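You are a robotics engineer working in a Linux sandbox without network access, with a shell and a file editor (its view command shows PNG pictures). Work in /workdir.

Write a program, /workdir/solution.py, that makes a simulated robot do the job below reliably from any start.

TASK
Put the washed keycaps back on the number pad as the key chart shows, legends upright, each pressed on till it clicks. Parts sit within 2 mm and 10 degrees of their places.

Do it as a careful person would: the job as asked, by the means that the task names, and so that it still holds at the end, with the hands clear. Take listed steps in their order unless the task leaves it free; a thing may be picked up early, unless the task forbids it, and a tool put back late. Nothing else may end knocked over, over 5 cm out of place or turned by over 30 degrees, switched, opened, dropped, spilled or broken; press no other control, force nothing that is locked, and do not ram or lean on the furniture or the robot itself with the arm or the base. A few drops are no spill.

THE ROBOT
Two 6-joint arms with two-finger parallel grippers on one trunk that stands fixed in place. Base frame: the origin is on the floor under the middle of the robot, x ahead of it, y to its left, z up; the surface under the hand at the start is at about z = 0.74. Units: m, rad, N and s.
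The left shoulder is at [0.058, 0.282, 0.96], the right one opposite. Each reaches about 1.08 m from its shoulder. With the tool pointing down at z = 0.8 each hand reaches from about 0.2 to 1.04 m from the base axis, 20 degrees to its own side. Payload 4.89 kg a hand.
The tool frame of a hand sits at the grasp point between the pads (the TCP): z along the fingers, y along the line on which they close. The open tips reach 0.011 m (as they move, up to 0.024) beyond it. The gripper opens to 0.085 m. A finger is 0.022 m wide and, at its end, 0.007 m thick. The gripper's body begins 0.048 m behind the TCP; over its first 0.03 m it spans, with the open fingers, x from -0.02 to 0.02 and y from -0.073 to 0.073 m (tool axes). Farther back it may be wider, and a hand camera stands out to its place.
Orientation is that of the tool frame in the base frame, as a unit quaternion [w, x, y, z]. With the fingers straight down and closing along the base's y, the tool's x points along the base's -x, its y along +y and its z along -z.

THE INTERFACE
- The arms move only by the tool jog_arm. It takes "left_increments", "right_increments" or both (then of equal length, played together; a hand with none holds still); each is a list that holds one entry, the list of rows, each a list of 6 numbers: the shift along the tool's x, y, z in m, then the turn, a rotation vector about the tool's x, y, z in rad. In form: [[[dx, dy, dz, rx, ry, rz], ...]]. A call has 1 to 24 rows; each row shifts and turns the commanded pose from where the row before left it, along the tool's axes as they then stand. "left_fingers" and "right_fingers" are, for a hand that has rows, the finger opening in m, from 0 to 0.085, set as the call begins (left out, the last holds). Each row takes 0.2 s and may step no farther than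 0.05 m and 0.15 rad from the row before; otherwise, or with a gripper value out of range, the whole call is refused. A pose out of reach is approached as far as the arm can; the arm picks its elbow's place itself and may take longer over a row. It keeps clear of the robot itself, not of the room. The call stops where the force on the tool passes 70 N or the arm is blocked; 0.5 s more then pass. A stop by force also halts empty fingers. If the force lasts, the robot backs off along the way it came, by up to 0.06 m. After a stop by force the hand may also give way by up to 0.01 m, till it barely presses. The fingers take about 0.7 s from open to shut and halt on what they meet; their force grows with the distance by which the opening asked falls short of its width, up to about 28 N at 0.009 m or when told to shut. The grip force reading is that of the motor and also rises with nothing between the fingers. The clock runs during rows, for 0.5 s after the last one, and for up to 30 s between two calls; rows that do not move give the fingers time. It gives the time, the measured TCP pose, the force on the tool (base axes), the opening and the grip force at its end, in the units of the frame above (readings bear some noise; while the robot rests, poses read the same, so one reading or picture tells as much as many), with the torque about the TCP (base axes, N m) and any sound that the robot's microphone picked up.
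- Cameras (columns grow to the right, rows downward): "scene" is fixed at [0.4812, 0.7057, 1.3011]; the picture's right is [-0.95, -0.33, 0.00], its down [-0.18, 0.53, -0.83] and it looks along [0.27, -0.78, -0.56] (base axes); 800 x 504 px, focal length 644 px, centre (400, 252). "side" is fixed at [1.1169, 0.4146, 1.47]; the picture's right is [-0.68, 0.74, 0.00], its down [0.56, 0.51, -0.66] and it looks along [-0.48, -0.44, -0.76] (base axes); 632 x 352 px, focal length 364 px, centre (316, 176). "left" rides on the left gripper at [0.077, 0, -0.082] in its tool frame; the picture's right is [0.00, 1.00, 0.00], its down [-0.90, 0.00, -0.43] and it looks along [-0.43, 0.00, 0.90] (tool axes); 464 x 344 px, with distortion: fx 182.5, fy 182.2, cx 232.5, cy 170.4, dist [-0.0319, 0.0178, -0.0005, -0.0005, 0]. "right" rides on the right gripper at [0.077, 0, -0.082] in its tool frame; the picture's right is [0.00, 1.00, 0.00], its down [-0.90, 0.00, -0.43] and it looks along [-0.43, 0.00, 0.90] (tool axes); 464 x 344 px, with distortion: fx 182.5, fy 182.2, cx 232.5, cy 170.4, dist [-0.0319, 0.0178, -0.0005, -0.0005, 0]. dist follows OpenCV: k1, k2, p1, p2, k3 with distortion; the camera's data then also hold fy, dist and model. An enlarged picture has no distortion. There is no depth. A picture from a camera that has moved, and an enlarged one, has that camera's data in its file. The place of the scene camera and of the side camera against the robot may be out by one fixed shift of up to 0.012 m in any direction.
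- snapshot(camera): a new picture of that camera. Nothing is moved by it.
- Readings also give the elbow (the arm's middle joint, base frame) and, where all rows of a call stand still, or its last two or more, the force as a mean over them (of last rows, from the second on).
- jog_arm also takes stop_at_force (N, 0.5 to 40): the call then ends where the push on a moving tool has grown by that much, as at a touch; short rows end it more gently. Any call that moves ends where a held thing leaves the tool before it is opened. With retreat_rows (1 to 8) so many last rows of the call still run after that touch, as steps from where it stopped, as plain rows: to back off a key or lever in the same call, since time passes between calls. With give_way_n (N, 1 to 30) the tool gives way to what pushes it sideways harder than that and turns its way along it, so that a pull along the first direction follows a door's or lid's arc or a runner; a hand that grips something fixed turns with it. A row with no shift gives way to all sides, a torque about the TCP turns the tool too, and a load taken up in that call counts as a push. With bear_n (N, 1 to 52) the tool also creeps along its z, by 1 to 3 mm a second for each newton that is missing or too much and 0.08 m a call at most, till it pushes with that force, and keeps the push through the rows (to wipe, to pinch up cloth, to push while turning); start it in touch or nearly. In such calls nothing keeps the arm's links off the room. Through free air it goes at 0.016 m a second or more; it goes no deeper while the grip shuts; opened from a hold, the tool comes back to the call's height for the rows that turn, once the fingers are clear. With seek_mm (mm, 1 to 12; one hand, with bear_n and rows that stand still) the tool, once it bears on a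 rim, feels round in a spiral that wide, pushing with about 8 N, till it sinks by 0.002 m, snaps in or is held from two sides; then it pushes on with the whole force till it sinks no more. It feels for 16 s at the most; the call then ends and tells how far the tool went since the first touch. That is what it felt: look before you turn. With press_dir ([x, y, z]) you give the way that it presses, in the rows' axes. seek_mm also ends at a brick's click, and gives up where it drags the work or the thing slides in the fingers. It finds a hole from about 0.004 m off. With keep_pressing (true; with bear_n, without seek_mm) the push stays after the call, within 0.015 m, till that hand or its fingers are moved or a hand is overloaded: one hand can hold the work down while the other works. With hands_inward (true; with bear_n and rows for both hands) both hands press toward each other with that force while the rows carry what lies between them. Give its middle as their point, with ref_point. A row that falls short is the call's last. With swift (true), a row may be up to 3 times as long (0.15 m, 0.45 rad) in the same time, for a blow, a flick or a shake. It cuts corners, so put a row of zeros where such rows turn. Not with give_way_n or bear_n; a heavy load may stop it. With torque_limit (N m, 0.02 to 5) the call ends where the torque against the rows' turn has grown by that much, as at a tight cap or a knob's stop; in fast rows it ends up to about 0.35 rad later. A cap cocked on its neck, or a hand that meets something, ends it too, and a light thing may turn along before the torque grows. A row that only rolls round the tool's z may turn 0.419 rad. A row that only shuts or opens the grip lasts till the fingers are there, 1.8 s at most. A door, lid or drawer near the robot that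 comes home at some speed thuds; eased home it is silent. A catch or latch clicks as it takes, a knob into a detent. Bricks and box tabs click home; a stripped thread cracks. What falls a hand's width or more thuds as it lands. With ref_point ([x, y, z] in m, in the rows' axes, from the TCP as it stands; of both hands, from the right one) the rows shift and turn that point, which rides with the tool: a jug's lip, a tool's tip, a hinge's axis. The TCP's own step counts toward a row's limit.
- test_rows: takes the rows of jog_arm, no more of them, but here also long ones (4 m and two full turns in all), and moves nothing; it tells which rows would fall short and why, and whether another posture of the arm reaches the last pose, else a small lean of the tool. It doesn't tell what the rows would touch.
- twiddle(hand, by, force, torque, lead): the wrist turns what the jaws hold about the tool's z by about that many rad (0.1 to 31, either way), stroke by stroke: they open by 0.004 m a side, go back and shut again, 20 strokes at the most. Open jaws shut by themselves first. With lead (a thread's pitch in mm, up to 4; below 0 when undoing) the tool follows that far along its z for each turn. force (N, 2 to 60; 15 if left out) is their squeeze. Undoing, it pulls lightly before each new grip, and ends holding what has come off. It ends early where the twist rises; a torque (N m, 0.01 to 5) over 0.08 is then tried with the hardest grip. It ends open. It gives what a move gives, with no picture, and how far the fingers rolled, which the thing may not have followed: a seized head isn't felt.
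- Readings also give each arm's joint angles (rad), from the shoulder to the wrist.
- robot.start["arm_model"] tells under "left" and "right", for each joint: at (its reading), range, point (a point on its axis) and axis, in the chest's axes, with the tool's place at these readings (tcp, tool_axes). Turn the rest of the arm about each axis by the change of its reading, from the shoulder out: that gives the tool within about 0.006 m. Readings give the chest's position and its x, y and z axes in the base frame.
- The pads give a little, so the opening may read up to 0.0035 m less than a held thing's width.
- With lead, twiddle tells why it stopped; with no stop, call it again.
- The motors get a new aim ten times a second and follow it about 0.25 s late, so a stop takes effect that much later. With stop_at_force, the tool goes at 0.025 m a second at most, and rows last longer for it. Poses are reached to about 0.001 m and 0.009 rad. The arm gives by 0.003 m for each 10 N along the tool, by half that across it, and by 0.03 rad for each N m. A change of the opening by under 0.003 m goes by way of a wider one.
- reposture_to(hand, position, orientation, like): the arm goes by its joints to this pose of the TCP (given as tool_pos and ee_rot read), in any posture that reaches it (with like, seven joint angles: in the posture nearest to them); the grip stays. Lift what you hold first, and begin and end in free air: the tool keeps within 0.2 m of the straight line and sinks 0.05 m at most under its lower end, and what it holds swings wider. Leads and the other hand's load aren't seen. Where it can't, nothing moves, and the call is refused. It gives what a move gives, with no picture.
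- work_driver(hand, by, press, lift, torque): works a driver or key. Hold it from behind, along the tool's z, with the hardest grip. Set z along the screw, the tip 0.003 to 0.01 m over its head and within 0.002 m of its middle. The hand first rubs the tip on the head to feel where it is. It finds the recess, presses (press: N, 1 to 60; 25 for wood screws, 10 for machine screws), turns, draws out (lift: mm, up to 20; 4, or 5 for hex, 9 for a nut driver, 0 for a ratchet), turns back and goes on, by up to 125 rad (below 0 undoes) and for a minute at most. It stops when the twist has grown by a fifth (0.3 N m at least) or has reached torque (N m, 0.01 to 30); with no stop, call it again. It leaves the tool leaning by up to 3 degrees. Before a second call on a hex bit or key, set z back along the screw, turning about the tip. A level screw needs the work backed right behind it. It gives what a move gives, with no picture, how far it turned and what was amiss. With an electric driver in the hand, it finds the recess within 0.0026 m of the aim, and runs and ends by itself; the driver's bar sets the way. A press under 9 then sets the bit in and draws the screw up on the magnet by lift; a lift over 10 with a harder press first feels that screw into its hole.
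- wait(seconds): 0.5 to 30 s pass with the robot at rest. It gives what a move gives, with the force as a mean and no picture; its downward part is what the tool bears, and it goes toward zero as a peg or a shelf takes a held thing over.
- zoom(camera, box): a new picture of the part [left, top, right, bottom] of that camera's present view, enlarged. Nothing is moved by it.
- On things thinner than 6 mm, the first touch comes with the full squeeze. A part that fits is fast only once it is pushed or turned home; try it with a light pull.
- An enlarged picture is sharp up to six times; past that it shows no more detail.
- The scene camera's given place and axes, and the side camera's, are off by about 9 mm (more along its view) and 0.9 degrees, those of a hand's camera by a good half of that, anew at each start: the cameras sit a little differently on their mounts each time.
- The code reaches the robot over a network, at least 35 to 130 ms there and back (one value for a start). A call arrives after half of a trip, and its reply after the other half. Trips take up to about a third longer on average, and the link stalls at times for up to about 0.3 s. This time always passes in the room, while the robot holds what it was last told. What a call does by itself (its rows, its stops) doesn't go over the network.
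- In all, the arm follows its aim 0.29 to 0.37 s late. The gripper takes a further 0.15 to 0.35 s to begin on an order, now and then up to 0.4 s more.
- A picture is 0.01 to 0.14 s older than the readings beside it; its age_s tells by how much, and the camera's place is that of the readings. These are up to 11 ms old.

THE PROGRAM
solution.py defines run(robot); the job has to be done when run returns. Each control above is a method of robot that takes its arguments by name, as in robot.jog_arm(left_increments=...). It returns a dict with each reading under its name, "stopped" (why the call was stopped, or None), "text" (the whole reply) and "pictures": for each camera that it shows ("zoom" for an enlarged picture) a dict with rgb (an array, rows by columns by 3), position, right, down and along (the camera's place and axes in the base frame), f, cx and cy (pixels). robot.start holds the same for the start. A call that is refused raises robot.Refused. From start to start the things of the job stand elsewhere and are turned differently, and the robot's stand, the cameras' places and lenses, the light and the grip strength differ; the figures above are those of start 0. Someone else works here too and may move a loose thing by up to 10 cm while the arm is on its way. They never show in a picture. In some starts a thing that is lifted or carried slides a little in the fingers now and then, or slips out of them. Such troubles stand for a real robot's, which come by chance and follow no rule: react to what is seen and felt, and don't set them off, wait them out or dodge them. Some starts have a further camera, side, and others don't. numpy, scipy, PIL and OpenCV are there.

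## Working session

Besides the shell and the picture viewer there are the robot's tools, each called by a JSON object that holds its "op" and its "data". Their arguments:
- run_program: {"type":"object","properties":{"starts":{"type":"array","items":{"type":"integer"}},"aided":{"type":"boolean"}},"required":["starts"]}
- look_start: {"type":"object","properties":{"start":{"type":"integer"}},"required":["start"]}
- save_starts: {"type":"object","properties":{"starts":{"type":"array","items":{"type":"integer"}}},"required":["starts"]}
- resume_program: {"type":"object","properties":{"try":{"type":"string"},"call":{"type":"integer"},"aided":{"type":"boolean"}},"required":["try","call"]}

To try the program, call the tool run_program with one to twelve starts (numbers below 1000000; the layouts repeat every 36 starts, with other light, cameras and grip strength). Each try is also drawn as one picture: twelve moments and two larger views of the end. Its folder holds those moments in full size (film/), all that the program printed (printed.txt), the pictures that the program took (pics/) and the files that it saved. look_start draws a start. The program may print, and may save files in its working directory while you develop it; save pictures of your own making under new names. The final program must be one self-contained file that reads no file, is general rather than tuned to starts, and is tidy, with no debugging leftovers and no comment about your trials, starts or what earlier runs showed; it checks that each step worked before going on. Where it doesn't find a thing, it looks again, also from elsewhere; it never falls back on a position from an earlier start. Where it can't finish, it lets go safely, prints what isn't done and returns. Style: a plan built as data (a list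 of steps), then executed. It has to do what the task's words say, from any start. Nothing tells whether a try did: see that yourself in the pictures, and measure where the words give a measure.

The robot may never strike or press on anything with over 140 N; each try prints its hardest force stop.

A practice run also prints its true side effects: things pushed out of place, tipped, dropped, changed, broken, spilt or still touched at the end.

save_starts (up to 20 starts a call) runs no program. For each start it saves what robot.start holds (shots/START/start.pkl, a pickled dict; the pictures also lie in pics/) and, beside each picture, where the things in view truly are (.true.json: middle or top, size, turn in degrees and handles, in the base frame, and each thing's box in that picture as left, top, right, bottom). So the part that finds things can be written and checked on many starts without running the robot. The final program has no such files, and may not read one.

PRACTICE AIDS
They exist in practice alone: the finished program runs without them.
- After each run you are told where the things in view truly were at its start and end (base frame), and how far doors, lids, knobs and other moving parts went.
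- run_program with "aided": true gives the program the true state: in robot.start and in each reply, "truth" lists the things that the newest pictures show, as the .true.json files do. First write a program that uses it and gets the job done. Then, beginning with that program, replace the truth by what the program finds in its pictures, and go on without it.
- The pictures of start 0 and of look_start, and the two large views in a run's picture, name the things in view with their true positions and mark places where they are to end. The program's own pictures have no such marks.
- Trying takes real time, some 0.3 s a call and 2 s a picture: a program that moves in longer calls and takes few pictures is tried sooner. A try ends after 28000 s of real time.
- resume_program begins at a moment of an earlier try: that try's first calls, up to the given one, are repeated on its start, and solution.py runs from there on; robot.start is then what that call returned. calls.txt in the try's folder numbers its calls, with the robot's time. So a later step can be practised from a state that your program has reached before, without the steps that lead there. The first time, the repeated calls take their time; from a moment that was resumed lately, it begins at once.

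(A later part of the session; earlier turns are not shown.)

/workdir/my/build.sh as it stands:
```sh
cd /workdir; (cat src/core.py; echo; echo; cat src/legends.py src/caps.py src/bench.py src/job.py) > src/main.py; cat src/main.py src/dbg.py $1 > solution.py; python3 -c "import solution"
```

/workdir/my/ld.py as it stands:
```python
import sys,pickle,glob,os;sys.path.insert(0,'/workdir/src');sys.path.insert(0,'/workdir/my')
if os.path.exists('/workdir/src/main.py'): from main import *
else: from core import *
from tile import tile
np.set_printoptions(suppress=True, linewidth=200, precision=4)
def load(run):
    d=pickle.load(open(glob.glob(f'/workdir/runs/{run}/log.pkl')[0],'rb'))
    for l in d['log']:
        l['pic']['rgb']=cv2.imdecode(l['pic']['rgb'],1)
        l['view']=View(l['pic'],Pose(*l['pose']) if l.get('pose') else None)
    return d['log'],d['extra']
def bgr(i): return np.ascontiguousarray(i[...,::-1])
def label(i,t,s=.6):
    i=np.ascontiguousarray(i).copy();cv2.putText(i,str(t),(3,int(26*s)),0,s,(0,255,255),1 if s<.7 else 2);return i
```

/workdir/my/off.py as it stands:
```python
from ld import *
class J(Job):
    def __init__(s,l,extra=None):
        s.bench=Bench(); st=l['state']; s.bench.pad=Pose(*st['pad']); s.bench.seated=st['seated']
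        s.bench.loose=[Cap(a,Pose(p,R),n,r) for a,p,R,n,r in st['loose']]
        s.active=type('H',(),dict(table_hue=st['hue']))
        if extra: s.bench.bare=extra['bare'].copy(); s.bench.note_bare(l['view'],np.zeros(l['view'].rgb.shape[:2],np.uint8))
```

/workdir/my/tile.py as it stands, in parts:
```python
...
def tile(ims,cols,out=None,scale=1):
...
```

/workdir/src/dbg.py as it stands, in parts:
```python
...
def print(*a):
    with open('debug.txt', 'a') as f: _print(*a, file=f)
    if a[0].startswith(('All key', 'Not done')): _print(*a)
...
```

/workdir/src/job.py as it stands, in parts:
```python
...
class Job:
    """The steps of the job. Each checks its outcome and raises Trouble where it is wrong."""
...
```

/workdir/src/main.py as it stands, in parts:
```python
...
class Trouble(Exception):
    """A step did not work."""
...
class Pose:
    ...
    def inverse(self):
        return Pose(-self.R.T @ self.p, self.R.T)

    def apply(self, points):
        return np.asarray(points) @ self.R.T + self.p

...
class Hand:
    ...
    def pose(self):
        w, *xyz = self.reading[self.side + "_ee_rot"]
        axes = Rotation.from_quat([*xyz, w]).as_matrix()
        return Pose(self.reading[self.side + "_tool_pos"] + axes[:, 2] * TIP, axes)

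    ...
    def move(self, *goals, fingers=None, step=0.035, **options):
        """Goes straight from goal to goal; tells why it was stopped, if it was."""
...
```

```bash
cd /workdir && cat > src/exp8.py <<'E'

_travel = Job.travel
_rng = None; _dropped = set()
def travel(job, hand, *goals, fingers=None):
    global _rng
    if _rng is None: _rng = np.random.default_rng(int(abs(sum(SPY.start['left_tool_pos'])) * 1e4))
    if sys._getframe(1).f_code.co_name == 'put_on_stem' and SPY.tag not in _dropped:
        _dropped.add(SPY.tag)
        if _rng.random() < 0.3:
            a, b = goals[0], goals[-1]; u = _rng.uniform(0.35, 1.05)
            at = lambda s: Pose(a.p + (b.p - a.p) * min(s, 1), b.R)
            _travel(job, hand, *goals[:-1], at(u - 0.12))
            hand.move(at(u), fingers=0.045); hand.move(fingers=0)
            print('#### DROP', SPY.n, SPY.tag, 'at', (job.bench.pad.inverse().apply(hand.pose.p) * 1e3).round(), 'seated', len(job.bench.seated))
            raise Trouble('dropped')
    return _travel(job, hand, *goals, fingers=fingers)
Job.travel = travel
E
sh my/build.sh src/exp8.py
```

```text
(no output)
```

{"op": "run_program", "data": {"starts": [19,15,16,17,23,25], "aided": true}}

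```text
start 19: the program ran to its end; ended at 1393 s after 681 calls; force stops 0; side effects: none; picture: runs/024_start19/film.png
truly, at the start (base frame, m): num lock keycap middle [0.72, 0.046, 0.746], turned -115.0 degrees; divide keycap middle [0.939, 0.228, 0.746], turned -22.0 degrees; times keycap middle [0.755, -0.146, 0.746], turned -172.0 degrees; minus keycap middle [0.819, 0.141, 0.746], turned -45.0 degrees; one keycap middle [0.906, 0.03, 0.746], turned -135.0 degrees; two keycap middle [0.843, 0.235, 0.746], turned 123.0 degrees; three keycap middle [0.786, -0.104, 0.746], turned 122.0 degrees; four keycap middle [0.731, 0.152, 0.746], turned -118.0 degrees; five keycap middle [0.672, 0.161, 0.746], turned 113.0 degrees; six keycap middle [0.73, -0.06, 0.746], turned -23.0 degrees; seven keycap middle [0.846, -0.046, 0.746], turned 143.0 degrees; eight keycap middle [0.922, 0.125, 0.746], turned 120.0 degrees; nine keycap middle [0.686, -0.11, 0.746], turned 104.0 degrees; plus keycap middle [0.837, -0.132, 0.746], turned 19.0 degrees; enter keycap middle [0.771, 0.198, 0.746], turned -125.0 degrees; zero keycap middle [0.952, -0.12, 0.746], turned -95.0 degrees
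truly, at the end (base frame, m): num lock keycap middle [0.859, 0.069, 0.771], turned -90.0 degrees; divide keycap middle [0.859, 0.049, 0.771], turned -91.0 degrees; times keycap middle [0.859, 0.03, 0.771], turned -90.0 degrees; minus keycap middle [0.859, 0.011, 0.771], turned -89.0 degrees; one keycap middle [0.801, 0.068, 0.771], turned -90.0 degrees; two keycap middle [0.801, 0.049, 0.771], turned -90.0 degrees; three keycap middle [0.801, 0.03, 0.771], turned -89.0 degrees; four keycap middle [0.82, 0.068, 0.771], turned -90.0 degrees; five keycap middle [0.82, 0.049, 0.771], turned -91.0 degrees; six keycap middle [0.82, 0.03, 0.771], turned -90.0 degrees; seven keycap middle [0.839, 0.068, 0.771], turned -90.0 degrees; eight keycap middle [0.839, 0.049, 0.771], turned -89.0 degrees; nine keycap middle [0.84, 0.03, 0.771], turned -90.0 degrees; plus keycap middle [0.83, 0.011, 0.771], turned -90.0 degrees; enter keycap middle [0.792, 0.011, 0.771], turned -91.0 degrees; zero keycap middle [0.782, 0.059, 0.771], turned -90.0 degrees
All keycaps are clicked on.

start 15: the program ran to its end; ended at 2081 s after 1062 calls; force stops 3, the hardest at 98 N; side effects: dp chart was pushed out of place; picture: runs/024_start15/film.png
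truly, at the start (base frame, m): num lock keycap middle [0.65, -0.014, 0.746], turned -95.0 degrees; divide keycap middle [0.731, 0.268, 0.746], turned 31.0 degrees; times keycap middle [0.915, 0.238, 0.746], turned 140.0 degrees; minus keycap middle [0.734, 0.14, 0.746], turned -88.0 degrees; one keycap middle [0.85, 0.189, 0.746], turned -124.0 degrees; two keycap middle [0.652, 0.063, 0.746], turned -70.0 degrees; three keycap middle [0.803, 0.16, 0.746], turned -175.0 degrees; four keycap middle [0.677, 0.168, 0.746], turned -67.0 degrees; five keycap middle [0.787, -0.151, 0.746], turned 40.0 degrees; six keycap middle [0.798, 0.2, 0.746], turned 43.0 degrees; seven keycap middle [0.932, 0.286, 0.746], turned 113.0 degrees; eight keycap middle [0.957, -0.023, 0.746], turned -123.0 degrees; nine keycap middle [0.848, -0.048, 0.746], turned -108.0 degrees; plus keycap middle [0.719, -0.007, 0.746], turned 19.0 degrees; enter keycap middle [0.737, 0.19, 0.746], turned 131.0 degrees; zero keycap middle [0.82, -0.09, 0.746], turned 170.0 degrees
truly, at the end (base frame, m): num lock keycap middle [0.859, 0.118, 0.771], turned -89.0 degrees; divide keycap middle [0.859, 0.099, 0.771], turned -89.0 degrees; times keycap middle [0.858, 0.08, 0.771], turned -90.0 degrees; minus keycap middle [0.858, 0.061, 0.771], turned -90.0 degrees; one keycap middle [0.801, 0.119, 0.771], turned -91.0 degrees; two keycap middle [0.801, 0.099, 0.771], turned -91.0 degrees; three keycap middle [0.801, 0.08, 0.771], turned -90.0 degrees; four keycap middle [0.821, 0.118, 0.771], turned -90.0 degrees; five keycap middle [0.82, 0.099, 0.771], turned -90.0 degrees; six keycap middle [0.82, 0.08, 0.771], turned -92.0 degrees; seven keycap middle [0.84, 0.118, 0.771], turned -91.0 degrees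; eight keycap middle [0.839, 0.099, 0.771], turned -90.0 degrees; nine keycap middle [0.839, 0.08, 0.771], turned -90.0 degrees; plus keycap middle [0.83, 0.061, 0.771], turned -89.0 degrees; enter keycap middle [0.792, 0.061, 0.771], turned -91.0 degrees; zero keycap middle [0.782, 0.109, 0.771], turned -90.0 degrees
Not done, these caps are not clicked on: Enter

start 16: the program ran to its end; ended at 4001 s after 2003 calls; force stops 2, the hardest at 80 N; side effects: dp chart was pushed out of place; picture: runs/024_start16/film.png
truly, at the start (base frame, m): num lock keycap middle [0.894, -0.099, 0.746], turned -114.0 degrees; divide keycap middle [0.797, 0.252, 0.746], turned -40.0 degrees; times keycap middle [0.826, -0.129, 0.746], turned 25.0 degrees; minus keycap middle [0.909, 0.11, 0.746], turned -116.0 degrees; one keycap middle [0.811, -0.042, 0.746], turned -65.0 degrees; two keycap middle [0.925, 0.155, 0.746], turned -115.0 degrees; three keycap middle [0.871, -0.018, 0.746], turned 169.0 degrees; four keycap middle [0.764, 0.295, 0.746], turned -88.0 degrees; five keycap middle [0.72, 0.147, 0.746], turned 56.0 degrees; six keycap middle [0.66, 0.062, 0.746], turned -73.0 degrees; seven keycap middle [0.784, -0.127, 0.746], turned 146.0 degrees; eight keycap middle [0.74, 0.228, 0.746], turned -26.0 degrees; nine keycap middle [0.877, 0.163, 0.746], turned 131.0 degrees; plus keycap middle [0.684, 0.276, 0.746], turned -149.0 degrees; enter keycap middle [0.844, 0.203, 0.746], turned -96.0 degrees; zero keycap middle [0.724, 0.053, 0.746], turned 126.0 degrees
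truly, at the end (base frame, m): num lock keycap middle [0.858, 0.119, 0.771], turned -90.0 degrees; divide keycap middle [0.858, 0.1, 0.771], turned -90.0 degrees; times keycap middle [0.858, 0.081, 0.771], turned -90.0 degrees; minus keycap middle [0.89, 0.25, 0.748], turned 94.0 degrees; one keycap middle [0.8, 0.119, 0.771], turned -90.0 degrees; two keycap middle [0.8, 0.1, 0.771], turned -92.0 degrees; three keycap middle [0.801, 0.081, 0.771], turned -90.0 degrees; four keycap middle [0.82, 0.119, 0.771], turned -88.0 degrees; five keycap middle [0.82, 0.1, 0.771], turned -90.0 degrees; six keycap middle [0.789, -0.009, 0.746], turned 59.0 degrees; seven keycap middle [0.839, 0.119, 0.771], turned -90.0 degrees; eight keycap middle [0.839, 0.1, 0.771], turned -90.0 degrees; nine keycap middle [0.828, 0.08, 0.772], turned -90.0 degrees; plus keycap middle [0.829, 0.062, 0.771], turned -96.0 degrees; enter keycap middle [0.791, 0.062, 0.771], turned -92.0 degrees; zero keycap middle [0.781, 0.109, 0.771], turned -90.0 degrees
Not done, these caps are not clicked on: -, 9, 6

start 17: the program ran to its end; ended at 2134 s after 961 calls; force stops 0; side effects: none; picture: runs/024_start17/film.png
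truly, at the start (base frame, m): num lock keycap middle [0.781, -0.235, 0.746], turned -106.0 degrees; divide keycap middle [0.655, 0.045, 0.746], turned -37.0 degrees; times keycap middle [0.883, -0.032, 0.746], turned -118.0 degrees; minus keycap middle [0.726, -0.053, 0.746], turned -53.0 degrees; one keycap middle [0.63, 0.111, 0.746], turned -1.0 degrees; two keycap middle [0.851, -0.086, 0.746], turned -161.0 degrees; three keycap middle [0.937, 0.063, 0.746], turned -28.0 degrees; four keycap middle [0.833, -0.13, 0.746], turned -151.0 degrees; five keycap middle [0.684, 0.125, 0.746], turned 110.0 degrees; six keycap middle [0.913, 0.188, 0.746], turned -99.0 degrees; seven keycap middle [0.712, 0.26, 0.746], turned -146.0 degrees; eight keycap middle [0.808, -0.067, 0.746], turned 25.0 degrees; nine keycap middle [0.875, -0.161, 0.746], turned 151.0 degrees; plus keycap middle [0.804, 0.152, 0.746], turned 13.0 degrees; enter keycap middle [0.803, -0.187, 0.746], turned 11.0 degrees; zero keycap middle [0.695, -0.202, 0.746], turned -147.0 degrees
truly, at the end (base frame, m): num lock keycap middle [0.858, 0.069, 0.771], turned -90.0 degrees; divide keycap middle [0.858, 0.049, 0.771], turned -90.0 degrees; times keycap middle [0.858, 0.03, 0.771], turned -90.0 degrees; minus keycap middle [0.858, 0.011, 0.771], turned -89.0 degrees; one keycap middle [0.801, 0.068, 0.771], turned -88.0 degrees; two keycap middle [0.801, 0.049, 0.771], turned -91.0 degrees; three keycap middle [0.801, 0.03, 0.771], turned -90.0 degrees; four keycap middle [0.82, 0.03, 0.771], turned -90.0 degrees; five keycap middle [0.82, 0.049, 0.771], turned -91.0 degrees; six keycap middle [0.76, -0.059, 0.746], turned 30.0 degrees; seven keycap middle [0.839, 0.069, 0.771], turned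 -90.0 degrees; eight keycap middle [0.839, 0.049, 0.771], turned -90.0 degrees; nine keycap middle [0.839, 0.03, 0.771], turned -90.0 degrees; plus keycap middle [0.83, 0.011, 0.771], turned -91.0 degrees; enter keycap middle [0.792, 0.011, 0.771], turned -88.0 degrees; zero keycap middle [0.782, 0.059, 0.771], turned -90.0 degrees
Not done, these caps are not clicked on: 4, 6

start 23: the program ran to its end; ended at 1265 s after 606 calls; force stops 0; side effects: none; picture: runs/024_start23/film.png
truly, at the start (base frame, m): num lock keycap middle [0.911, -0.076, 0.746], turned 121.0 degrees; divide keycap middle [0.674, -0.042, 0.746], turned -78.0 degrees; times keycap middle [0.949, 0.097, 0.746], turned -19.0 degrees; minus keycap middle [0.671, 0.284, 0.746], turned 164.0 degrees; one keycap middle [0.749, 0.202, 0.746], turned -52.0 degrees; two keycap middle [0.723, -0.14, 0.746], turned 142.0 degrees; three keycap middle [0.824, 0.228, 0.746], turned 58.0 degrees; four keycap middle [0.894, -0.036, 0.746], turned 74.0 degrees; five keycap middle [0.642, 0.13, 0.746], turned 139.0 degrees; six keycap middle [0.807, 0.153, 0.746], turned -139.0 degrees; seven keycap middle [0.765, 0.148, 0.746], turned -81.0 degrees; eight keycap middle [0.794, -0.048, 0.746], turned -88.0 degrees; nine keycap middle [0.709, 0.059, 0.746], turned -106.0 degrees; plus keycap middle [0.672, 0.007, 0.746], turned -145.0 degrees; enter keycap middle [0.734, -0.055, 0.746], turned -34.0 degrees; zero keycap middle [0.655, 0.07, 0.746], turned -146.0 degrees
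truly, at the end (base frame, m): num lock keycap middle [0.858, 0.068, 0.771], turned -90.0 degrees; divide keycap middle [0.858, 0.049, 0.771], turned -90.0 degrees; times keycap middle [0.858, 0.03, 0.771], turned -91.0 degrees; minus keycap middle [0.858, 0.011, 0.771], turned -91.0 degrees; one keycap middle [0.801, 0.068, 0.771], turned -90.0 degrees; two keycap middle [0.801, 0.049, 0.771], turned -90.0 degrees; three keycap middle [0.801, 0.03, 0.771], turned -90.0 degrees; four keycap middle [0.82, 0.068, 0.771], turned -90.0 degrees; five keycap middle [0.82, 0.049, 0.771], turned -89.0 degrees; six keycap middle [0.82, 0.03, 0.771], turned -90.0 degrees; seven keycap middle [0.839, 0.068, 0.771], turned -90.0 degrees; eight keycap middle [0.839, 0.049, 0.771], turned -90.0 degrees; nine keycap middle [0.839, 0.03, 0.771], turned -91.0 degrees; plus keycap middle [0.83, 0.011, 0.771], turned -90.0 degrees; enter keycap middle [0.792, 0.011, 0.771], turned -90.0 degrees; zero keycap middle [0.782, 0.059, 0.771], turned -91.0 degrees
All keycaps are clicked on.

start 25: the program ran to its end; ended at 1324 s after 670 calls; force stops 0; side effects: none; picture: runs/024_start25/film.png
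truly, at the start (base frame, m): num lock keycap middle [0.725, -0.06, 0.746], turned -179.0 degrees; divide keycap middle [0.759, 0.271, 0.746], turned -118.0 degrees; times keycap middle [0.777, -0.153, 0.746], turned -135.0 degrees; minus keycap middle [0.813, 0.232, 0.746], turned 34.0 degrees; one keycap middle [0.617, 0.193, 0.746], turned -118.0 degrees; two keycap middle [0.698, 0.057, 0.746], turned -66.0 degrees; three keycap middle [0.708, 0.309, 0.746], turned -140.0 degrees; four keycap middle [0.736, -0.002, 0.746], turned -70.0 degrees; five keycap middle [0.682, 0.197, 0.746], turned 138.0 degrees; six keycap middle [0.859, 0.253, 0.746], turned -100.0 degrees; seven keycap middle [0.765, -0.194, 0.746], turned -82.0 degrees; eight keycap middle [0.638, -0.075, 0.746], turned -65.0 degrees; nine keycap middle [0.782, -0.084, 0.746], turned -91.0 degrees; plus keycap middle [0.668, 0.124, 0.746], turned 49.0 degrees; enter keycap middle [0.863, -0.013, 0.746], turned 51.0 degrees; zero keycap middle [0.866, -0.082, 0.746], turned 135.0 degrees
truly, at the end (base frame, m): num lock keycap middle [0.858, 0.119, 0.771], turned -91.0 degrees; divide keycap middle [0.858, 0.1, 0.771], turned -90.0 degrees; times keycap middle [0.858, 0.081, 0.771], turned -89.0 degrees; minus keycap middle [0.858, 0.062, 0.771], turned -90.0 degrees; one keycap middle [0.801, 0.119, 0.771], turned -90.0 degrees; two keycap middle [0.801, 0.1, 0.771], turned -90.0 degrees; three keycap middle [0.801, 0.081, 0.771], turned -89.0 degrees; four keycap middle [0.82, 0.119, 0.771], turned -90.0 degrees; five keycap middle [0.82, 0.1, 0.771], turned -88.0 degrees; six keycap middle [0.82, 0.081, 0.771], turned -90.0 degrees; seven keycap middle [0.839, 0.119, 0.771], turned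 -90.0 degrees; eight keycap middle [0.839, 0.1, 0.771], turned -89.0 degrees; nine keycap middle [0.839, 0.081, 0.771], turned -90.0 degrees; plus keycap middle [0.83, 0.062, 0.771], turned -89.0 degrees; enter keycap middle [0.792, 0.062, 0.771], turned -90.0 degrees; zero keycap middle [0.782, 0.109, 0.771], turned -90.0 degrees
All keycaps are clicked on.
```

```bash
cd /workdir; grep -c DROP runs/024*/debug.txt; grep -v -E "fit_mount|right_way_up|grasp (left|right) cost 0\.|survey missing \[\]|fit_outline|recover/sits|scan unread|^All key|release at|search/examine" runs/024_start15/debug.txt | cut -c1-190 | tail -n +1 | awk '/DROP.*Enter/{f=1} f' | head -60
```

```text
runs/024_start15/debug.txt:5
runs/024_start16/debug.txt:5
runs/024_start17/debug.txt:5
runs/024_start19/debug.txt:5
runs/024_start23/debug.txt:6
runs/024_start25/debug.txt:5
```

View /workdir/runs/024_start15/film.png

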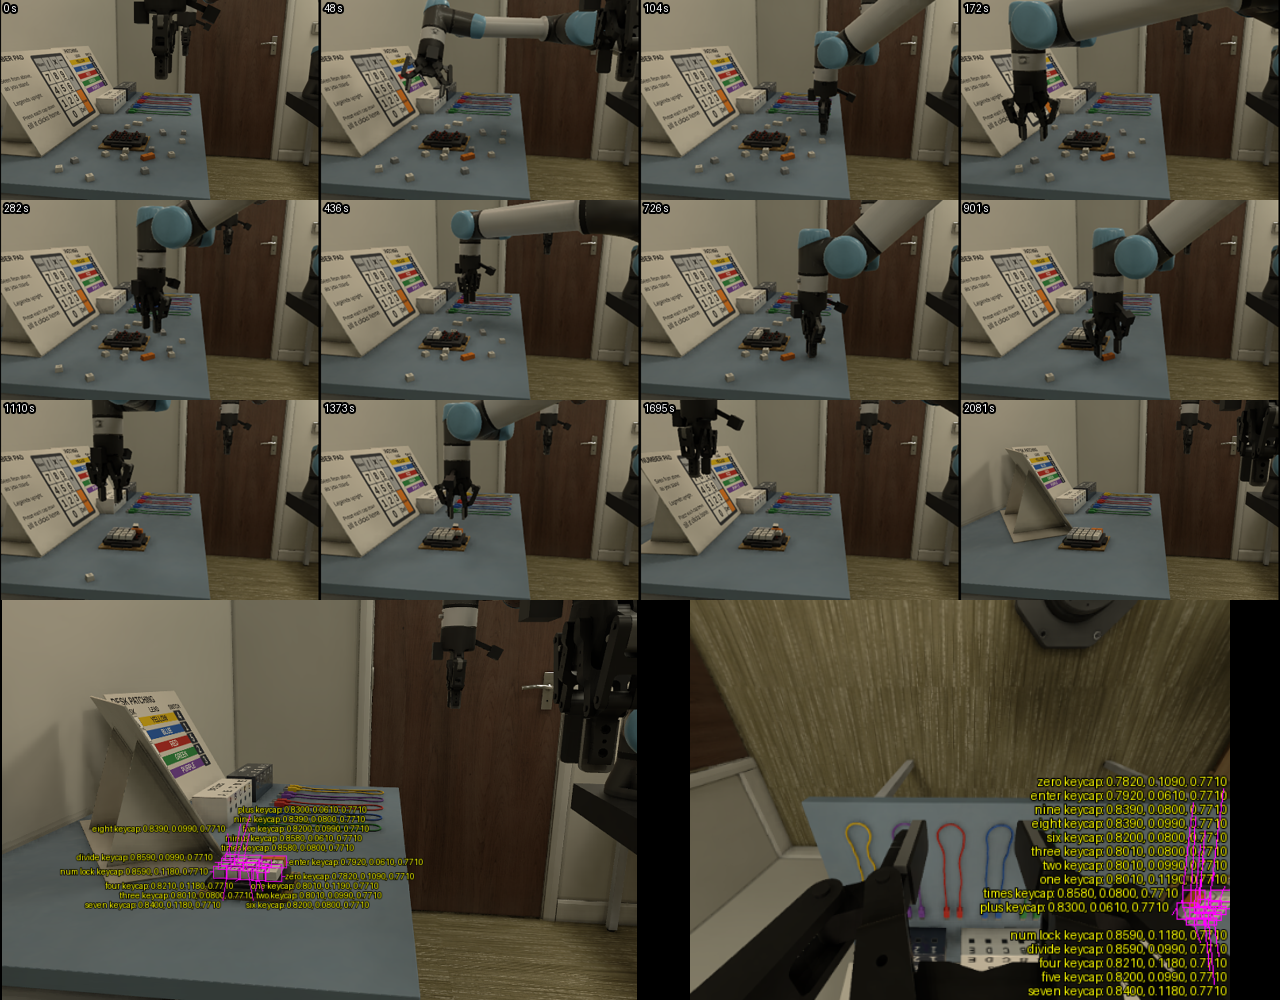

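```bash
cd /workdir && cat > my/n.sh <<'E'
grep -v -E "fit_mount|right_way_up|grasp (left|right) cost 0\.|survey missing \[\]|fit_outline|recover/sits|scan unread|^All key|release at|search/examine|did not work: dropped" /workdir/runs/$1/debug.txt | sed -e 's/the commanded pose is now the measured one//' | cut -c1-${2:-170}
E
sh my/n.sh 024_start15 | wc -l; sh my/n.sh 024_start15 | head -75
```

```text
286
#### DROP 127 x at [ 9. 39. 60.] seated 2
   135 fallen_on_pad None rough [24. 22.] at [0.857 0.08  0.776] lean 0 | true-est [ 2.7 -1.8 -1.9] yaw -89 tilt 20
   138 grasp left cost 1.5 tilt 0.00 w 0.0159 held [  0.9   0.  -10.1] None rough [24. 22.] at [0.857 0.08  0.776] lean 0 | true-est [-0.2  0.2 -3.9] yaw -94 tilt 3
   >> call 140 236.8 stopped in row 21 (left hand): the force on the tool changed by as much as was asked; the commanded pose now lies on the row's line, as far along as 
   160 find_legend put_on_stem/sits_on_stem x 0.99 shift [-1.2 -0.9  0. ] yaw 1 w 0.0215 true-est [-0.3 -0.6  1.6] yaw -0 tilt 0
   166 find_legend check_way_up/confirm - 0.13 shift [ 2.1 -2.9  0. ] yaw 3 w 0.0399 true-est [-49.3 -10.8   0.6] yaw -1 tilt 0
check_way_up - did not work: the cap is no longer as it was seen
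   187 find_legend put_on_stem/sits_on_stem - 1.00 shift [-1.  -0.8 -0. ] yaw 1 w 0.0215 true-est [-1.3 -0.5  1.6] yaw 1 tilt 0
   202 find_legend put_on_stem/sits_on_stem 7 0.99 shift [-1.5 -0.2 -0. ] yaw -1 w 0.0215 true-est [-0.1 -0.6  1.6] yaw -1 tilt 0
   210 grasp left cost 1.9 tilt -0.38 w 0.0169 held [-2.7  0.  -6.4] 8 at [ 0.957 -0.023  0.745] lean 0 | true-est [-0.1  0.2  0.6] yaw -1 tilt 0
#### DROP 241 9 at [68. 22. 60.] seated 6
   255 find_legend new/examine 9 0.47 shift [ 7.1 -7.8 -0. ] yaw -172 w 0.0399 true-est [-1.6  0.1  0.6] yaw 98 tilt 180
   255 examine None at [0.813 0.007 0.745] lean 180 | true-est [-0.1 -0.2  0.6] yaw 0 tilt 180
   258 grasp left cost 2.6 tilt -0.51 w 0.0181 held [ 4.5 -0.   7.4] None at [0.814 0.007 0.745] lean 180 | true-est [ 0.3 -0.3  0.6] yaw 0 tilt 179
   273 find_legend new/examine 9 0.46 shift [-0.  -7.7 -0. ] yaw -119 w 0.0400 true-est [-1.4  0.9  2.6] yaw 59 tilt 97
   273 examine None at [ 0.79  -0.012  0.748] lean 97 | true-est [0.2 0.5 0.4] yaw 179 tilt 97
   >> call 275 495.6 stopped in row 15 (left hand): the force on the tool changed by as much as was asked; the commanded pose now lies on the row's line, as far along as 
make_ready 9 did not work: the fingers met something on their way down
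   289 find_legend new/examine 9 0.47 shift [-1.2 -8.   0. ] yaw -128 w 0.0400 true-est [-0.9  0.8  2.6] yaw 59 tilt 97
   289 examine None at [ 0.79  -0.012  0.748] lean 97 | true-est [0.4 0.6 0.4] yaw -91 tilt 97
   292 grasp left cost 1.7 tilt -0.52 w 0.0175 held [ 5.5  0.  -2.1] None at [ 0.789 -0.011  0.748] lean 97 | true-est [0.  1.2 1.4] yaw -105 tilt 96
   311 find_legend put_on_stem/sits_on_stem 9 0.99 shift [-1.3  0.1  0. ] yaw 0 w 0.0217 true-est [-0.2 -0.5  1.6] yaw -1 tilt 0
#### DROP 328 + at [ 56. -39.  60.] seated 7
   342 find_legend new/examine + 0.60 shift [18.4 -9.   0. ] yaw 7 w 0.0400 true-est [-1.8 -0.   2.6] yaw 91 tilt 97
   342 examine None at [ 0.761 -0.004  0.748] lean 97 | true-est [-0.2 -0.5  0.4] yaw 0 tilt 97
   348 grasp right cost 3.4 tilt 0.90 w 0.0357 held [-6.3  0.  -2.2] None at [ 0.76  -0.004  0.748] lean 97 | true-est [-0.5  0.6  0.4] yaw 1 tilt 97
   373 find_legend put_on_stem/sits_on_stem + 1.00 shift [-1.1  0.5  0. ] yaw 1 w 0.0404 true-est [ 0.3 -0.5  1.6] yaw 1 tilt 0
   438 find_legend put_on_stem/sits_on_stem 1 0.99 shift [-1.4 -0.3  0. ] yaw 0 w 0.0214 true-est [ 1.  -0.6  1.6] yaw -1 tilt 0
#### DROP 463 3 at [  9. -20.  60.] seated 13
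#### DROP 500 0 at [ 32. -25.  60.] seated 15
   525 find_legend new/examine 0 0.48 shift [-22.8   1.    2.3] yaw -180 w 0.0402 true-est [-149.7  285.8   27.6] yaw -87 tilt 55
   525 examine None
   527 examine None
   542 find_legend new/examine 0 0.44 shift [ -0.3 -25.7   0. ] yaw 177 w 0.0402 true-est [-192.4  141.5   27.6] yaw -87 tilt 55
   542 examine None
   552 find_legend new/examine 0 0.76 shift [ 8.5 13.5 -0. ] yaw -87 w 0.0400 true-est [-3.5 18.4 27.6] yaw -87 tilt 55
   552 examine None
   558 examine None
make_ready 0 did not work: the cap was not found
   586 examine None
   601 find_legend new/examine 0 0.43 shift [ -0.5 -26.    0.2] yaw 176 w 0.0398 true-est [-192.3  141.2   27.6] yaw -87 tilt 55
   601 examine None
   611 find_legend new/examine 0 0.76 shift [ 8.  13.2  0. ] yaw -87 w 0.0398 true-est [-3.4 18.1 27.6] yaw -87 tilt 55
   611 examine None
   617 examine None
   623 examine None
make_ready 0 did not work: the cap was not found
   649 find_legend inspect/sits_on_stem Enter 0.58 shift [-0.1 -0.2  0. ] yaw -1 w 0.0402 true-est [0.4 0.6 0.6] yaw -1 tilt 0
   650 find_legend inspect/sits_on_stem Enter 0.63 shift [-0.1 -0.2  0. ] yaw -2 w 0.0402 true-est [0.4 0.6 0.6] yaw -1 tilt 0
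inspect Del did not work: not in place: Enter
   655 fallen_on_pad None rough [22. 17.] at [0.784 0.081 0.782] lean 0 | true-est [  7.5 -19.2 -11.4] yaw 179 tilt 0
make_ready Enter did not work: the fingers did not get the cap
   667 fallen_on_pad None rough [22. 17.] at [0.784 0.081 0.782] lean 0 | true-est [  7.5 -19.1 -11.4] yaw 179 tilt 0
make_ready Enter did not work: the fingers did not get the cap
   678 fallen_on_pad None rough [21. 18.] at [0.784 0.082 0.782] lean 0 | true-est [  7.5 -19.6 -11.4] yaw -179 tilt 0
   >> call 680 1327.0 stopped in row 11 (left hand): the force on the tool changed by as much as was asked; the commanded pose now lies on the row's line, as far along as
make_ready Enter did not work: the fingers met something on their way down
   687 fallen_on_pad None rough [21. 21.] at [0.787 0.081 0.782] lean 0 | true-est [  5.4 -19.1 -11.4] yaw 179 tilt 0
   >> call 690 1350.4 stopped in row 11 (left hand): the force on the tool changed by as much as was asked; the commanded pose now lies on the row's line, as far along as
make_ready Enter did not work: the fingers met something on their way down
   698 fallen_on_pad None rough [21. 18.] at [0.784 0.081 0.782] lean 0 | true-est [  7.5 -19.1 -11.4] yaw -180 tilt 0
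make_ready Enter did not work: the fingers did not get the cap
   711 fallen_on_pad None rough [21. 20.] at [0.786 0.082 0.782] lean 0 | true-est [  5.9 -19.5 -11.4] yaw -94 tilt 0
   727 examine None
   737 find_legend new/examine 0 0.77 shift [ 8.6 13.5 -0. ] yaw -87 w 0.0402 true-est [-4.  18.3 26.6] yaw -88 tilt 54
   737 examine None
   747 find_legend new/examine Enter 0.66 shift [ -2.5 -24.2   0.8] yaw -93 w 0.0398 true-est [-197.4  162.4   25.6] yaw -91 tilt 0
   747 examine None
   753 examine None
   >> call 754 1480.7 stops so far: 1, the hardest at 75 N | stopped in row 8 (left hand): the force on the tool passed its limit at 75 N (the readings are from after the
make_ready Enter did not work: stopped in row 8 (left hand): the force on the tool passed its limit at 75 N (the readings are from after the stop); 
   >> call 755 1482.7 stops so far: 1, the hardest at 75 N [1.022  0.2144 0.895 ]
   >> call 756 1485.2 stops so far: 1, the hardest at 75 N [0.8418 0.1589 0.9051]
   >> call 758 1488.2 stops so far: 1, the hardest at 75 N [0.8216 0.058  0.9819]
   >> call 760 1491.4 stops so far: 1, the hardest at 75 N [0.8419 0.1602 0.9043]
```

```bash
cd /workdir && grep -n -B4 "passed its limit" runs/024_start15/debug.txt runs/024_start16/debug.txt -h | grep -v "did not work" | cut -c1-210 | head -40; python3 - <<'E'
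import sys; sys.path.insert(0,'my')
from off import *
log,extra=load('024_start15')
ims=[]
for l in log:
    if 744<=l['n']<=758: 
        print(l['n'],l['stack'][:6],l['reading'].get('left_tool_pos')); ims.append(label(bgr(l['view'].rgb),l['n']))
    if 500<=l['n']<=512 and 'fallen_on_pad' in l['stack']: ims.append(label(bgr(l['view'].rgb),l['n']))
tile(ims,3,'o.png',.9)
E
```

```text
156-   747 find_legend new/examine Enter 0.66 shift [ -2.5 -24.2   0.8] yaw -93 w 0.0398 true-est [-197.4  162.4   25.6] yaw -91 tilt 0
157-   747 examine None
158-   751 scan unread [[1.145, 0.292, 0.745]]
159-   753 examine None
160:   >> call 754 1480.7 stops so far: 1, the hardest at 75 N | stopped in row 8 (left hand): the force on the tool passed its limit at 75 N (the readings are from after the stop); the commanded pose is now th
--
290-   >> call 932 1816.0 stops so far: 1, the hardest at 75 N [0.9389 0.1967 0.9825]
291-   934 scan unread [[1.146, 0.294, 0.745]]
292-   >> call 935 1820.8 stops so far: 1, the hardest at 75 N [1.0933 0.3081 0.819 ]
293-   936 examine None
294:   >> call 937 1822.8 stops so far: 2, the hardest at 98 N | stopped in row 7 (left hand): the force on the tool passed its limit at 98 N (the readings are from after the stop); the commanded pose is now th
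296-   >> call 938 1824.1 stops so far: 2, the hardest at 98 N [1.0318 0.2287 0.9   ]
297:   >> call 939 1826.0 stops so far: 3, the hardest at 98 N | stopped in row 7 (left hand): the force on the tool passed its limit at 80 N (the readings are from after the stop); the commanded pose is now th
--
688-   1762 examine None at [0.89  0.25  0.748] lean 97 | true-est [ -62.4 -168.7   23.7] yaw 85 tilt 139
689-   1766 find_legend new/examine - 0.65 shift [-19.2  -5.6   7.1] yaw 179 w 0.0401 true-est [-183.1   -3.7    1.9] yaw 94 tilt 97
690-   1766 examine None
691-   1768 examine None
692:   >> call 1769 3524.0 stops so far: 1, the hardest at 80 N | stopped in row 8 (left hand): the force on the tool passed its limit at 80 N (the readings are from after the stop); the commanded pose is now t
694-   >> call 1770 3525.3 stops so far: 1, the hardest at 80 N [1.0303 0.2256 0.8936]
695:   >> call 1771 3527.1 stops so far: 2, the hardest at 80 N | stopped in row 6 (left hand): the force on the tool passed its limit at 76 N (the readings are from after the stop); the commanded pose is now t
745 ['look', 'look_closely', '<genexpr>', 'examine', 'new', 'search'] [0.4809, 0.421, 1.0052]
747 ['look', 'look_closely', '<genexpr>', 'examine', 'new', 'search'] [0.481, 0.4211, 1.0052]
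750 ['look', 'look_down', 'scan', 'new', 'search', 'locate'] [0.9382, 0.1965, 0.9813]
751 ['look', 'scan', 'new', 'search', 'locate', 'make_ready'] [0.9382, 0.1965, 0.9813]
753 ['look', 'look_closely', '<genexpr>', 'examine', 'new', 'search'] [1.0921, 0.306, 0.8171]
757 ['look', 'look_closely', 'look_at_pad', 'recover', 'run', 'run'] [0.8418, 0.1589, 0.9051]
```

```bash
cd /workdir && ls -la o.png my/o.png; cat my/tile.py
```

```text
-rw-r--r-- 1 agent agent 1690327 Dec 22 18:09 my/o.png
-rw-r--r-- 1 agent agent  925324 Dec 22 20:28 o.png
import sys,cv2,numpy as np
def tile(ims,cols,out=None,scale=1):
    h=max(i.shape[0] for i in ims);w=max(i.shape[1] for i in ims)
    rows=(len(ims)+cols-1)//cols
    S=np.zeros((rows*h,cols*w,3),np.uint8)
    for k,i in enumerate(ims):
        if i.ndim==2:i=np.dstack([i]*3)
        S[k//cols*h:k//cols*h+i.shape[0],k%cols*w:k%cols*w+i.shape[1]]=i
    if scale!=1:S=cv2.resize(S,None,fx=scale,fy=scale,interpolation=cv2.INTER_AREA if scale<1 else cv2.INTER_CUBIC)
    if out:cv2.imwrite(out,S)
    return S
if __name__=='__main__':
    tile([cv2.imread(f) for f in sys.argv[4:]],int(sys.argv[2]),sys.argv[1],float(sys.argv[3]))
```

View /workdir/o.png

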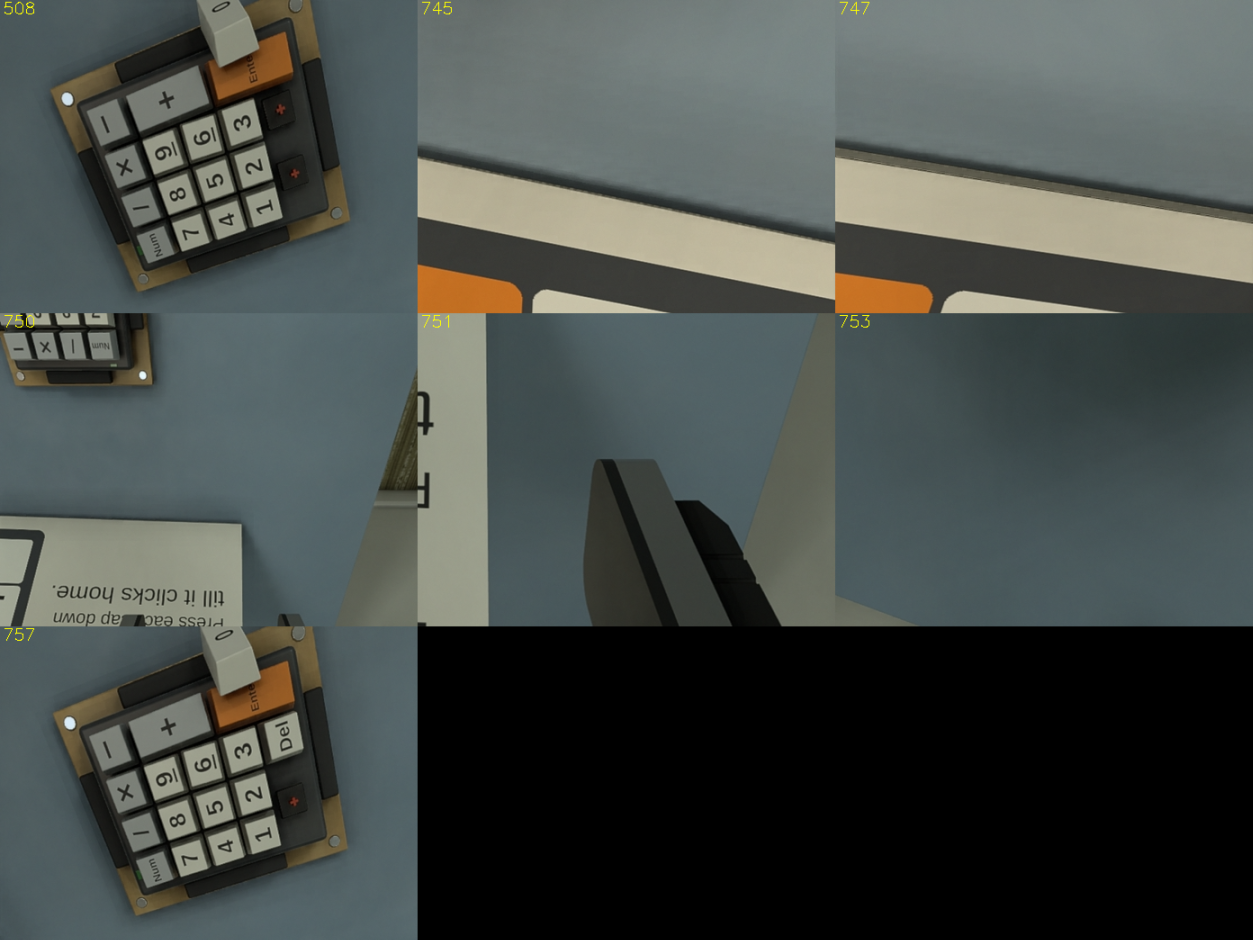

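```bash
cd /workdir && python3 - <<'E'
import sys; sys.path.insert(0,'my')
from off import *
ims=[]
for r in ('024_start15','021_start7','020_start3','024_start19'):
    log,extra=load(r); l=log[-1]; j=J(l,extra); b=j.bench
    im=np.dstack([b.bare*200, (b.room_map>-0.01)*100+b.bare*100, b.surroundings*200]).astype(np.uint8)
    cv2.circle(im,(300,300),4,(255,255,255),-1)
    for k in range(0,601,50): im[k,:]//=2; im[:,k]//=2
    ims.append(label(im[100:500],r))
tile(ims,2,'my/o.png',1)
E
```

```text
Traceback (most recent call last):
  File "<stdin>", line 5, in <module>
IndexError: list index out of range
```

View /workdir/my/o.png

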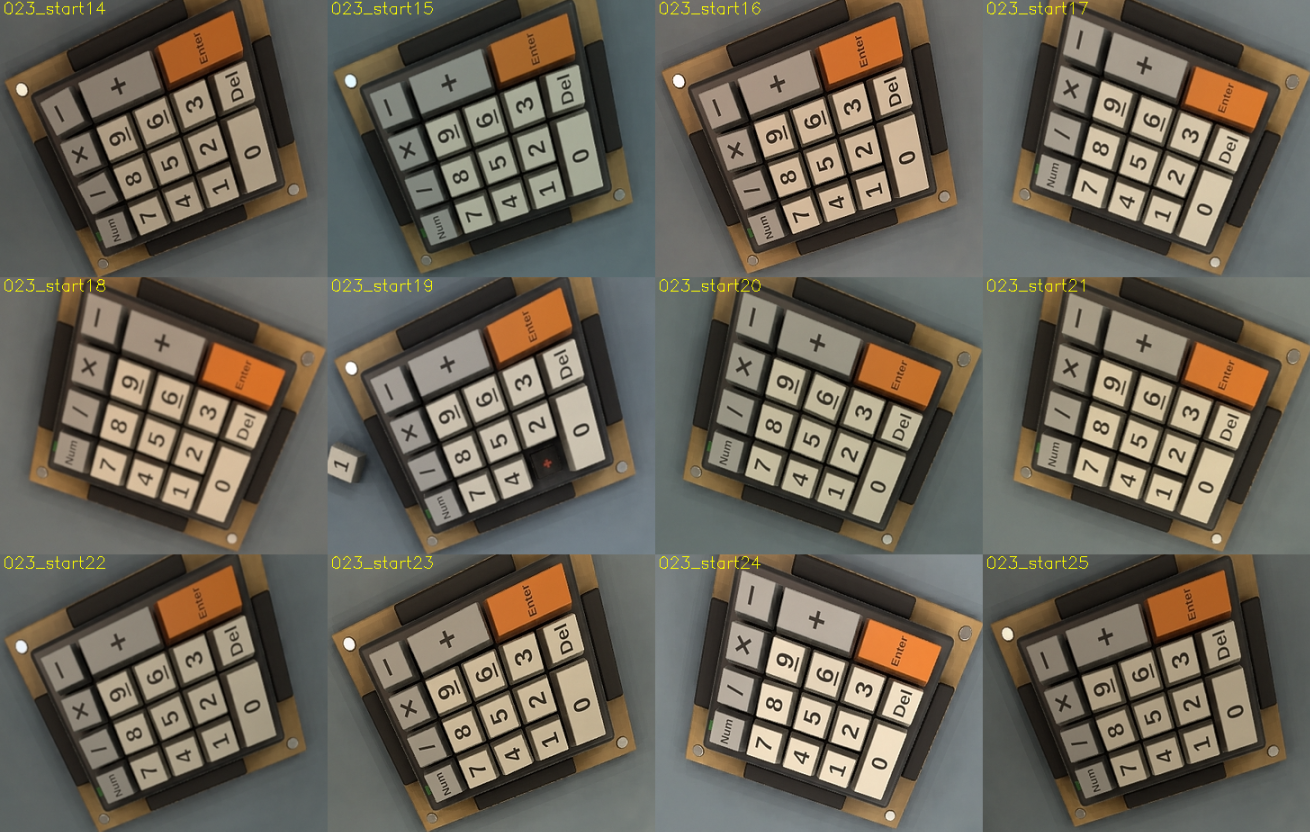

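```bash
cd /workdir && rm o.png; cd my; for s in 16 17; do echo == $s; sh n.sh 024_start$s 150 | grep -v -E "examine None$|new/examine|put_on_stem/sits_on_stem . (0.9|1.0)|stops so far" | sed -e 's/stopped in row.*was asked.*/touch/' | head -42; done; python3 - <<'E'
from off import *
ims=[]
for r in ('024_start15','021_start7','021_start1','024_start19'):
    log,extra=load(r); l=log[-1]; j=J(l,extra); b=j.bench
    im=np.dstack([b.bare*200, (b.room_map>-0.01)*100+b.bare*100, b.surroundings*200]).astype(np.uint8)
    cv2.circle(im,(300,300),4,(255,255,255),-1)
    for k in range(0,601,50): im[k,:]//=2; im[:,k]//=2
    ims.append(label(im[130:450],r))
tile(ims,2,'o.png',1)
E
```

```text
== 16
   88 find_legend put_on_stem/sits_on_stem Num 0.97 shift [-1.1  0.5  0.3] yaw -0 w 0.0212 true-est [-0.1  0.5  0.9] yaw -0 tilt 0
#### DROP 152 - at [-0. 73. 61.] seated 3
   168 examine None at [0.935 0.098 0.746] lean 180 | true-est [-0.3 -0.  -0.1] yaw -90 tilt 180
   172 grasp left cost 3.1 tilt 0.64 w 0.0178 held [-6.1 -0.   7.5] None at [0.935 0.098 0.746] lean 180 | true-est [-0.4  0.2 -0.1] yaw -90 tilt 179
   190 examine None at [0.891 0.25  0.748] lean 97 | true-est [-0.3  0.  -0.3] yaw -90 tilt 97
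   210 examine None at [0.889 0.249 0.748] lean 97 | true-est [-0.3  0.1 -0.3] yaw -1 tilt 97
   230 examine None at [0.89  0.249 0.748] lean 97 | true-est [-0.2 -0.2 -0.3] yaw -90 tilt 97
   233 grasp left cost 1.0 tilt -0.00 w 0.0178 held [-5.5 -0.  -4.4] None at [0.89  0.249 0.748] lean 97 | true-est [-0.2  0.6  0.7] yaw -88 tilt 97
   250 examine None at [0.888 0.25  0.748] lean 97 | true-est [-0.4 -0.  -0.3] yaw 1 tilt 97
   253 grasp left cost 1.5 tilt -0.00 w 0.0177 held [-5.9  0.  -3.8] None at [0.888 0.25  0.748] lean 97 | true-est [ 0.6 -0.7  0.7] yaw -4 tilt 97
   270 examine None at [0.89  0.249 0.748] lean 97 | true-est [-0.6 -0.2 -0.3] yaw -0 tilt 97
   274 grasp left cost 2.0 tilt 0.00 w 0.0178 held [-6.6 -0.  -4.2] None at [0.89  0.25  0.748] lean 97 | true-est [0.4 0.4 0.7] yaw 5 tilt 97
make_ready - did not work: the cap does not come to stand upright within reach
   294 examine None at [0.89  0.25  0.748] lean 97 | true-est [-0.5  0.1 -0.3] yaw 0 tilt 97
   303 examine None at [0.89  0.25  0.748] lean 97 | true-est [-0.5  0.2 -0.3] yaw -0 tilt 97
   334 examine None at [0.89  0.25  0.748] lean 97 | true-est [-0.5  0.2 -0.3] yaw 0 tilt 97
   344 examine None at [0.891 0.25  0.748] lean 97 | true-est [-0.5  0.3 -0.3] yaw -90 tilt 97
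   359 examine None at [0.891 0.25  0.748] lean 97 | true-est [-0.6  0.2 -0.3] yaw -0 tilt 97
make_ready - did not work: the cap was not found
#### DROP 387 7 at [33.  3. 60.] seated 3
   396 fallen_on_pad None rough [22. 20.] at [0.818 0.037 0.76 ] lean 0 | true-est [ 0.7 -0.4  1.9] yaw -89 tilt 31
   399 grasp right cost 1.7 tilt 0.00 w 0.0180 held [ -5.4   0.  -10.9] None rough [22. 20.] at [0.818 0.037 0.76 ] lean 0 | true-est [-0.4 -0.4  1.9]
   >> call 401 812.7 touch
#### DROP 452 9 at [ 9. 19. 59.] seated 5
   461 fallen_on_pad None rough [22. 20.] at [0.831 0.08  0.777] lean 0 | true-est [ 0.5 -2.  -3.6] yaw -180 tilt 55
make_ready 9 did not work: the fingers did not get the cap
   474 fallen_on_pad None rough [23. 17.] at [0.828 0.081 0.777] lean 0 | true-est [ 1.4 -1.7 -3.6] yaw -179 tilt 97
make_ready 9 did not work: the fingers did not get the cap
   >> call 493 990.1 touch
put_on_stem + did not work: touch
   >> call 495 999.1 touch
   528 find_legend inspect/sits_on_stem + 0.99 shift [-0.2  0.8 -0. ] yaw -7 w 0.0400 true-est [-0.6  0.6 -0.1] yaw -6 tilt 0
   >> call 550 1095.3 touch
put_on_stem 5 did not work: touch
   >> call 553 1106.5 touch
   >> call 570 1135.0 touch
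put_on_stem 5 did not work: touch
   >> call 573 1146.3 touch
#### DROP 607 6 at [ 9. -1. 61.] seated 8
   615 fallen_on_pad None rough [21. 24.] at [0.811 0.082 0.777] lean 0 | true-est [-1.6 -1.2 -1.6] yaw -174 tilt 34
   618 grasp left cost 2.2 tilt 0.00 w 0.0156 held [-0.2  0.  -2.6] None rough [21. 24.] at [0.811 0.082 0.777] lean 0 | true-est [-1.6  0.  -1.6] yaw
   >> call 620 1229.8 touch
== 17
   86 find_legend put_on_stem/sits_on_stem Num 0.98 shift [-1.4 -0.5  0.2] yaw 1 w 0.0212 true-est [-0.1 -0.6  1.2] yaw -0 tilt 0
#### DROP 124 x at [38. 49. 59.] seated 2
   140 examine None at [ 0.918 -0.08   0.748] lean 97 | true-est [ 0.2 -0.4 -0. ] yaw -91 tilt 97
   160 examine None at [ 0.71  -0.12   0.748] lean 97 | true-est [-0.   0.2 -0. ] yaw 0 tilt 97
   164 grasp right cost 2.6 tilt 0.77 w 0.0175 held [-5.6  0.  -2.9] None at [ 0.71  -0.12   0.748] lean 97 | true-est [ 1.   0.4 -0. ] yaw 3 tilt 97
#### DROP 240 8 at [38.  6. 60.] seated 5
   255 examine None at [ 0.827 -0.026  0.748] lean 97 | true-est [-0.1 -0.2 -0. ] yaw 179 tilt 97
   258 grasp left cost 3.2 tilt -0.12 w 0.0179 held [-10.2   0.    9.6] None at [ 0.827 -0.026  0.748] lean 97 | true-est [0.6 0.2 1. ] yaw -162 tilt 
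   276 examine None at [ 0.764 -0.063  0.748] lean 97 | true-est [-0.4  0.4 -0. ] yaw -90 tilt 97
   279 grasp right cost 2.7 tilt 0.77 w 0.0175 held [-6.2 -0.  -2.1] None at [ 0.764 -0.063  0.748] lean 97 | true-est [0.6 0.4 1. ] yaw -110 tilt 97
#### DROP 327 + at [ 8.  6. 61.] seated 7
   335 fallen_on_pad None rough [23. 38.] at [0.812 0.057 0.776] lean 0 | true-est [ 0.8  1.2 -4.3] yaw -2 tilt 42
   338 grasp right cost 1.7 tilt -0.00 w 0.0366 held [  0.1   0.  -11.2] None rough [23. 38.] at [0.812 0.056 0.776] lean 0 | true-est [-0.3  1.  -2.3
   >> call 340 710.8 touch
#### DROP 375 4 at [ 6.  1. 59.] seated 8
   383 fallen_on_pad None rough [22. 20.] at [0.82  0.032 0.776] lean 0 | true-est [-0.  -1.  -4.3] yaw -90 tilt 0
make_ready 4 did not work: the fingers did not get the cap
   394 fallen_on_pad None rough [22. 21.] at [0.82  0.031 0.776] lean 0 | true-est [-0.  -0.2 -4.3] yaw -91 tilt 0
make_ready 4 did not work: the fingers did not get the cap
   >> call 410 869.3 heard: snap [0.8197 0.0493 0.8009]
   >> call 424 897.7 touch
put_on_stem 6 did not work: touch
   >> call 426 904.7 touch
   >> call 442 936.5 touch
put_on_stem 6 did not work: touch
   >> call 444 944.4 touch
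   >> call 459 972.5 touch
put_on_stem 6 did not work: touch
   >> call 461 979.4 touch
#### DROP 507 3 at [ 10. -19.  60.] seated 11
make_ready 4 did not work: the cap was not found
make_ready 4 did not work: the cap was not found
make_ready 4 did not work: the cap was not found
   >> call 713 1544.4 touch
put_on_stem 6 did not work: touch
   >> call 715 1552.2 touch
   >> call 730 1582.2 touch
put_on_stem 6 did not work: touch
   >> call 732 1591.5 touch
   >> call 747 1620.2 touch
put_on_stem 6 did not work: touch
   >> call 749 1629.4 touch
```

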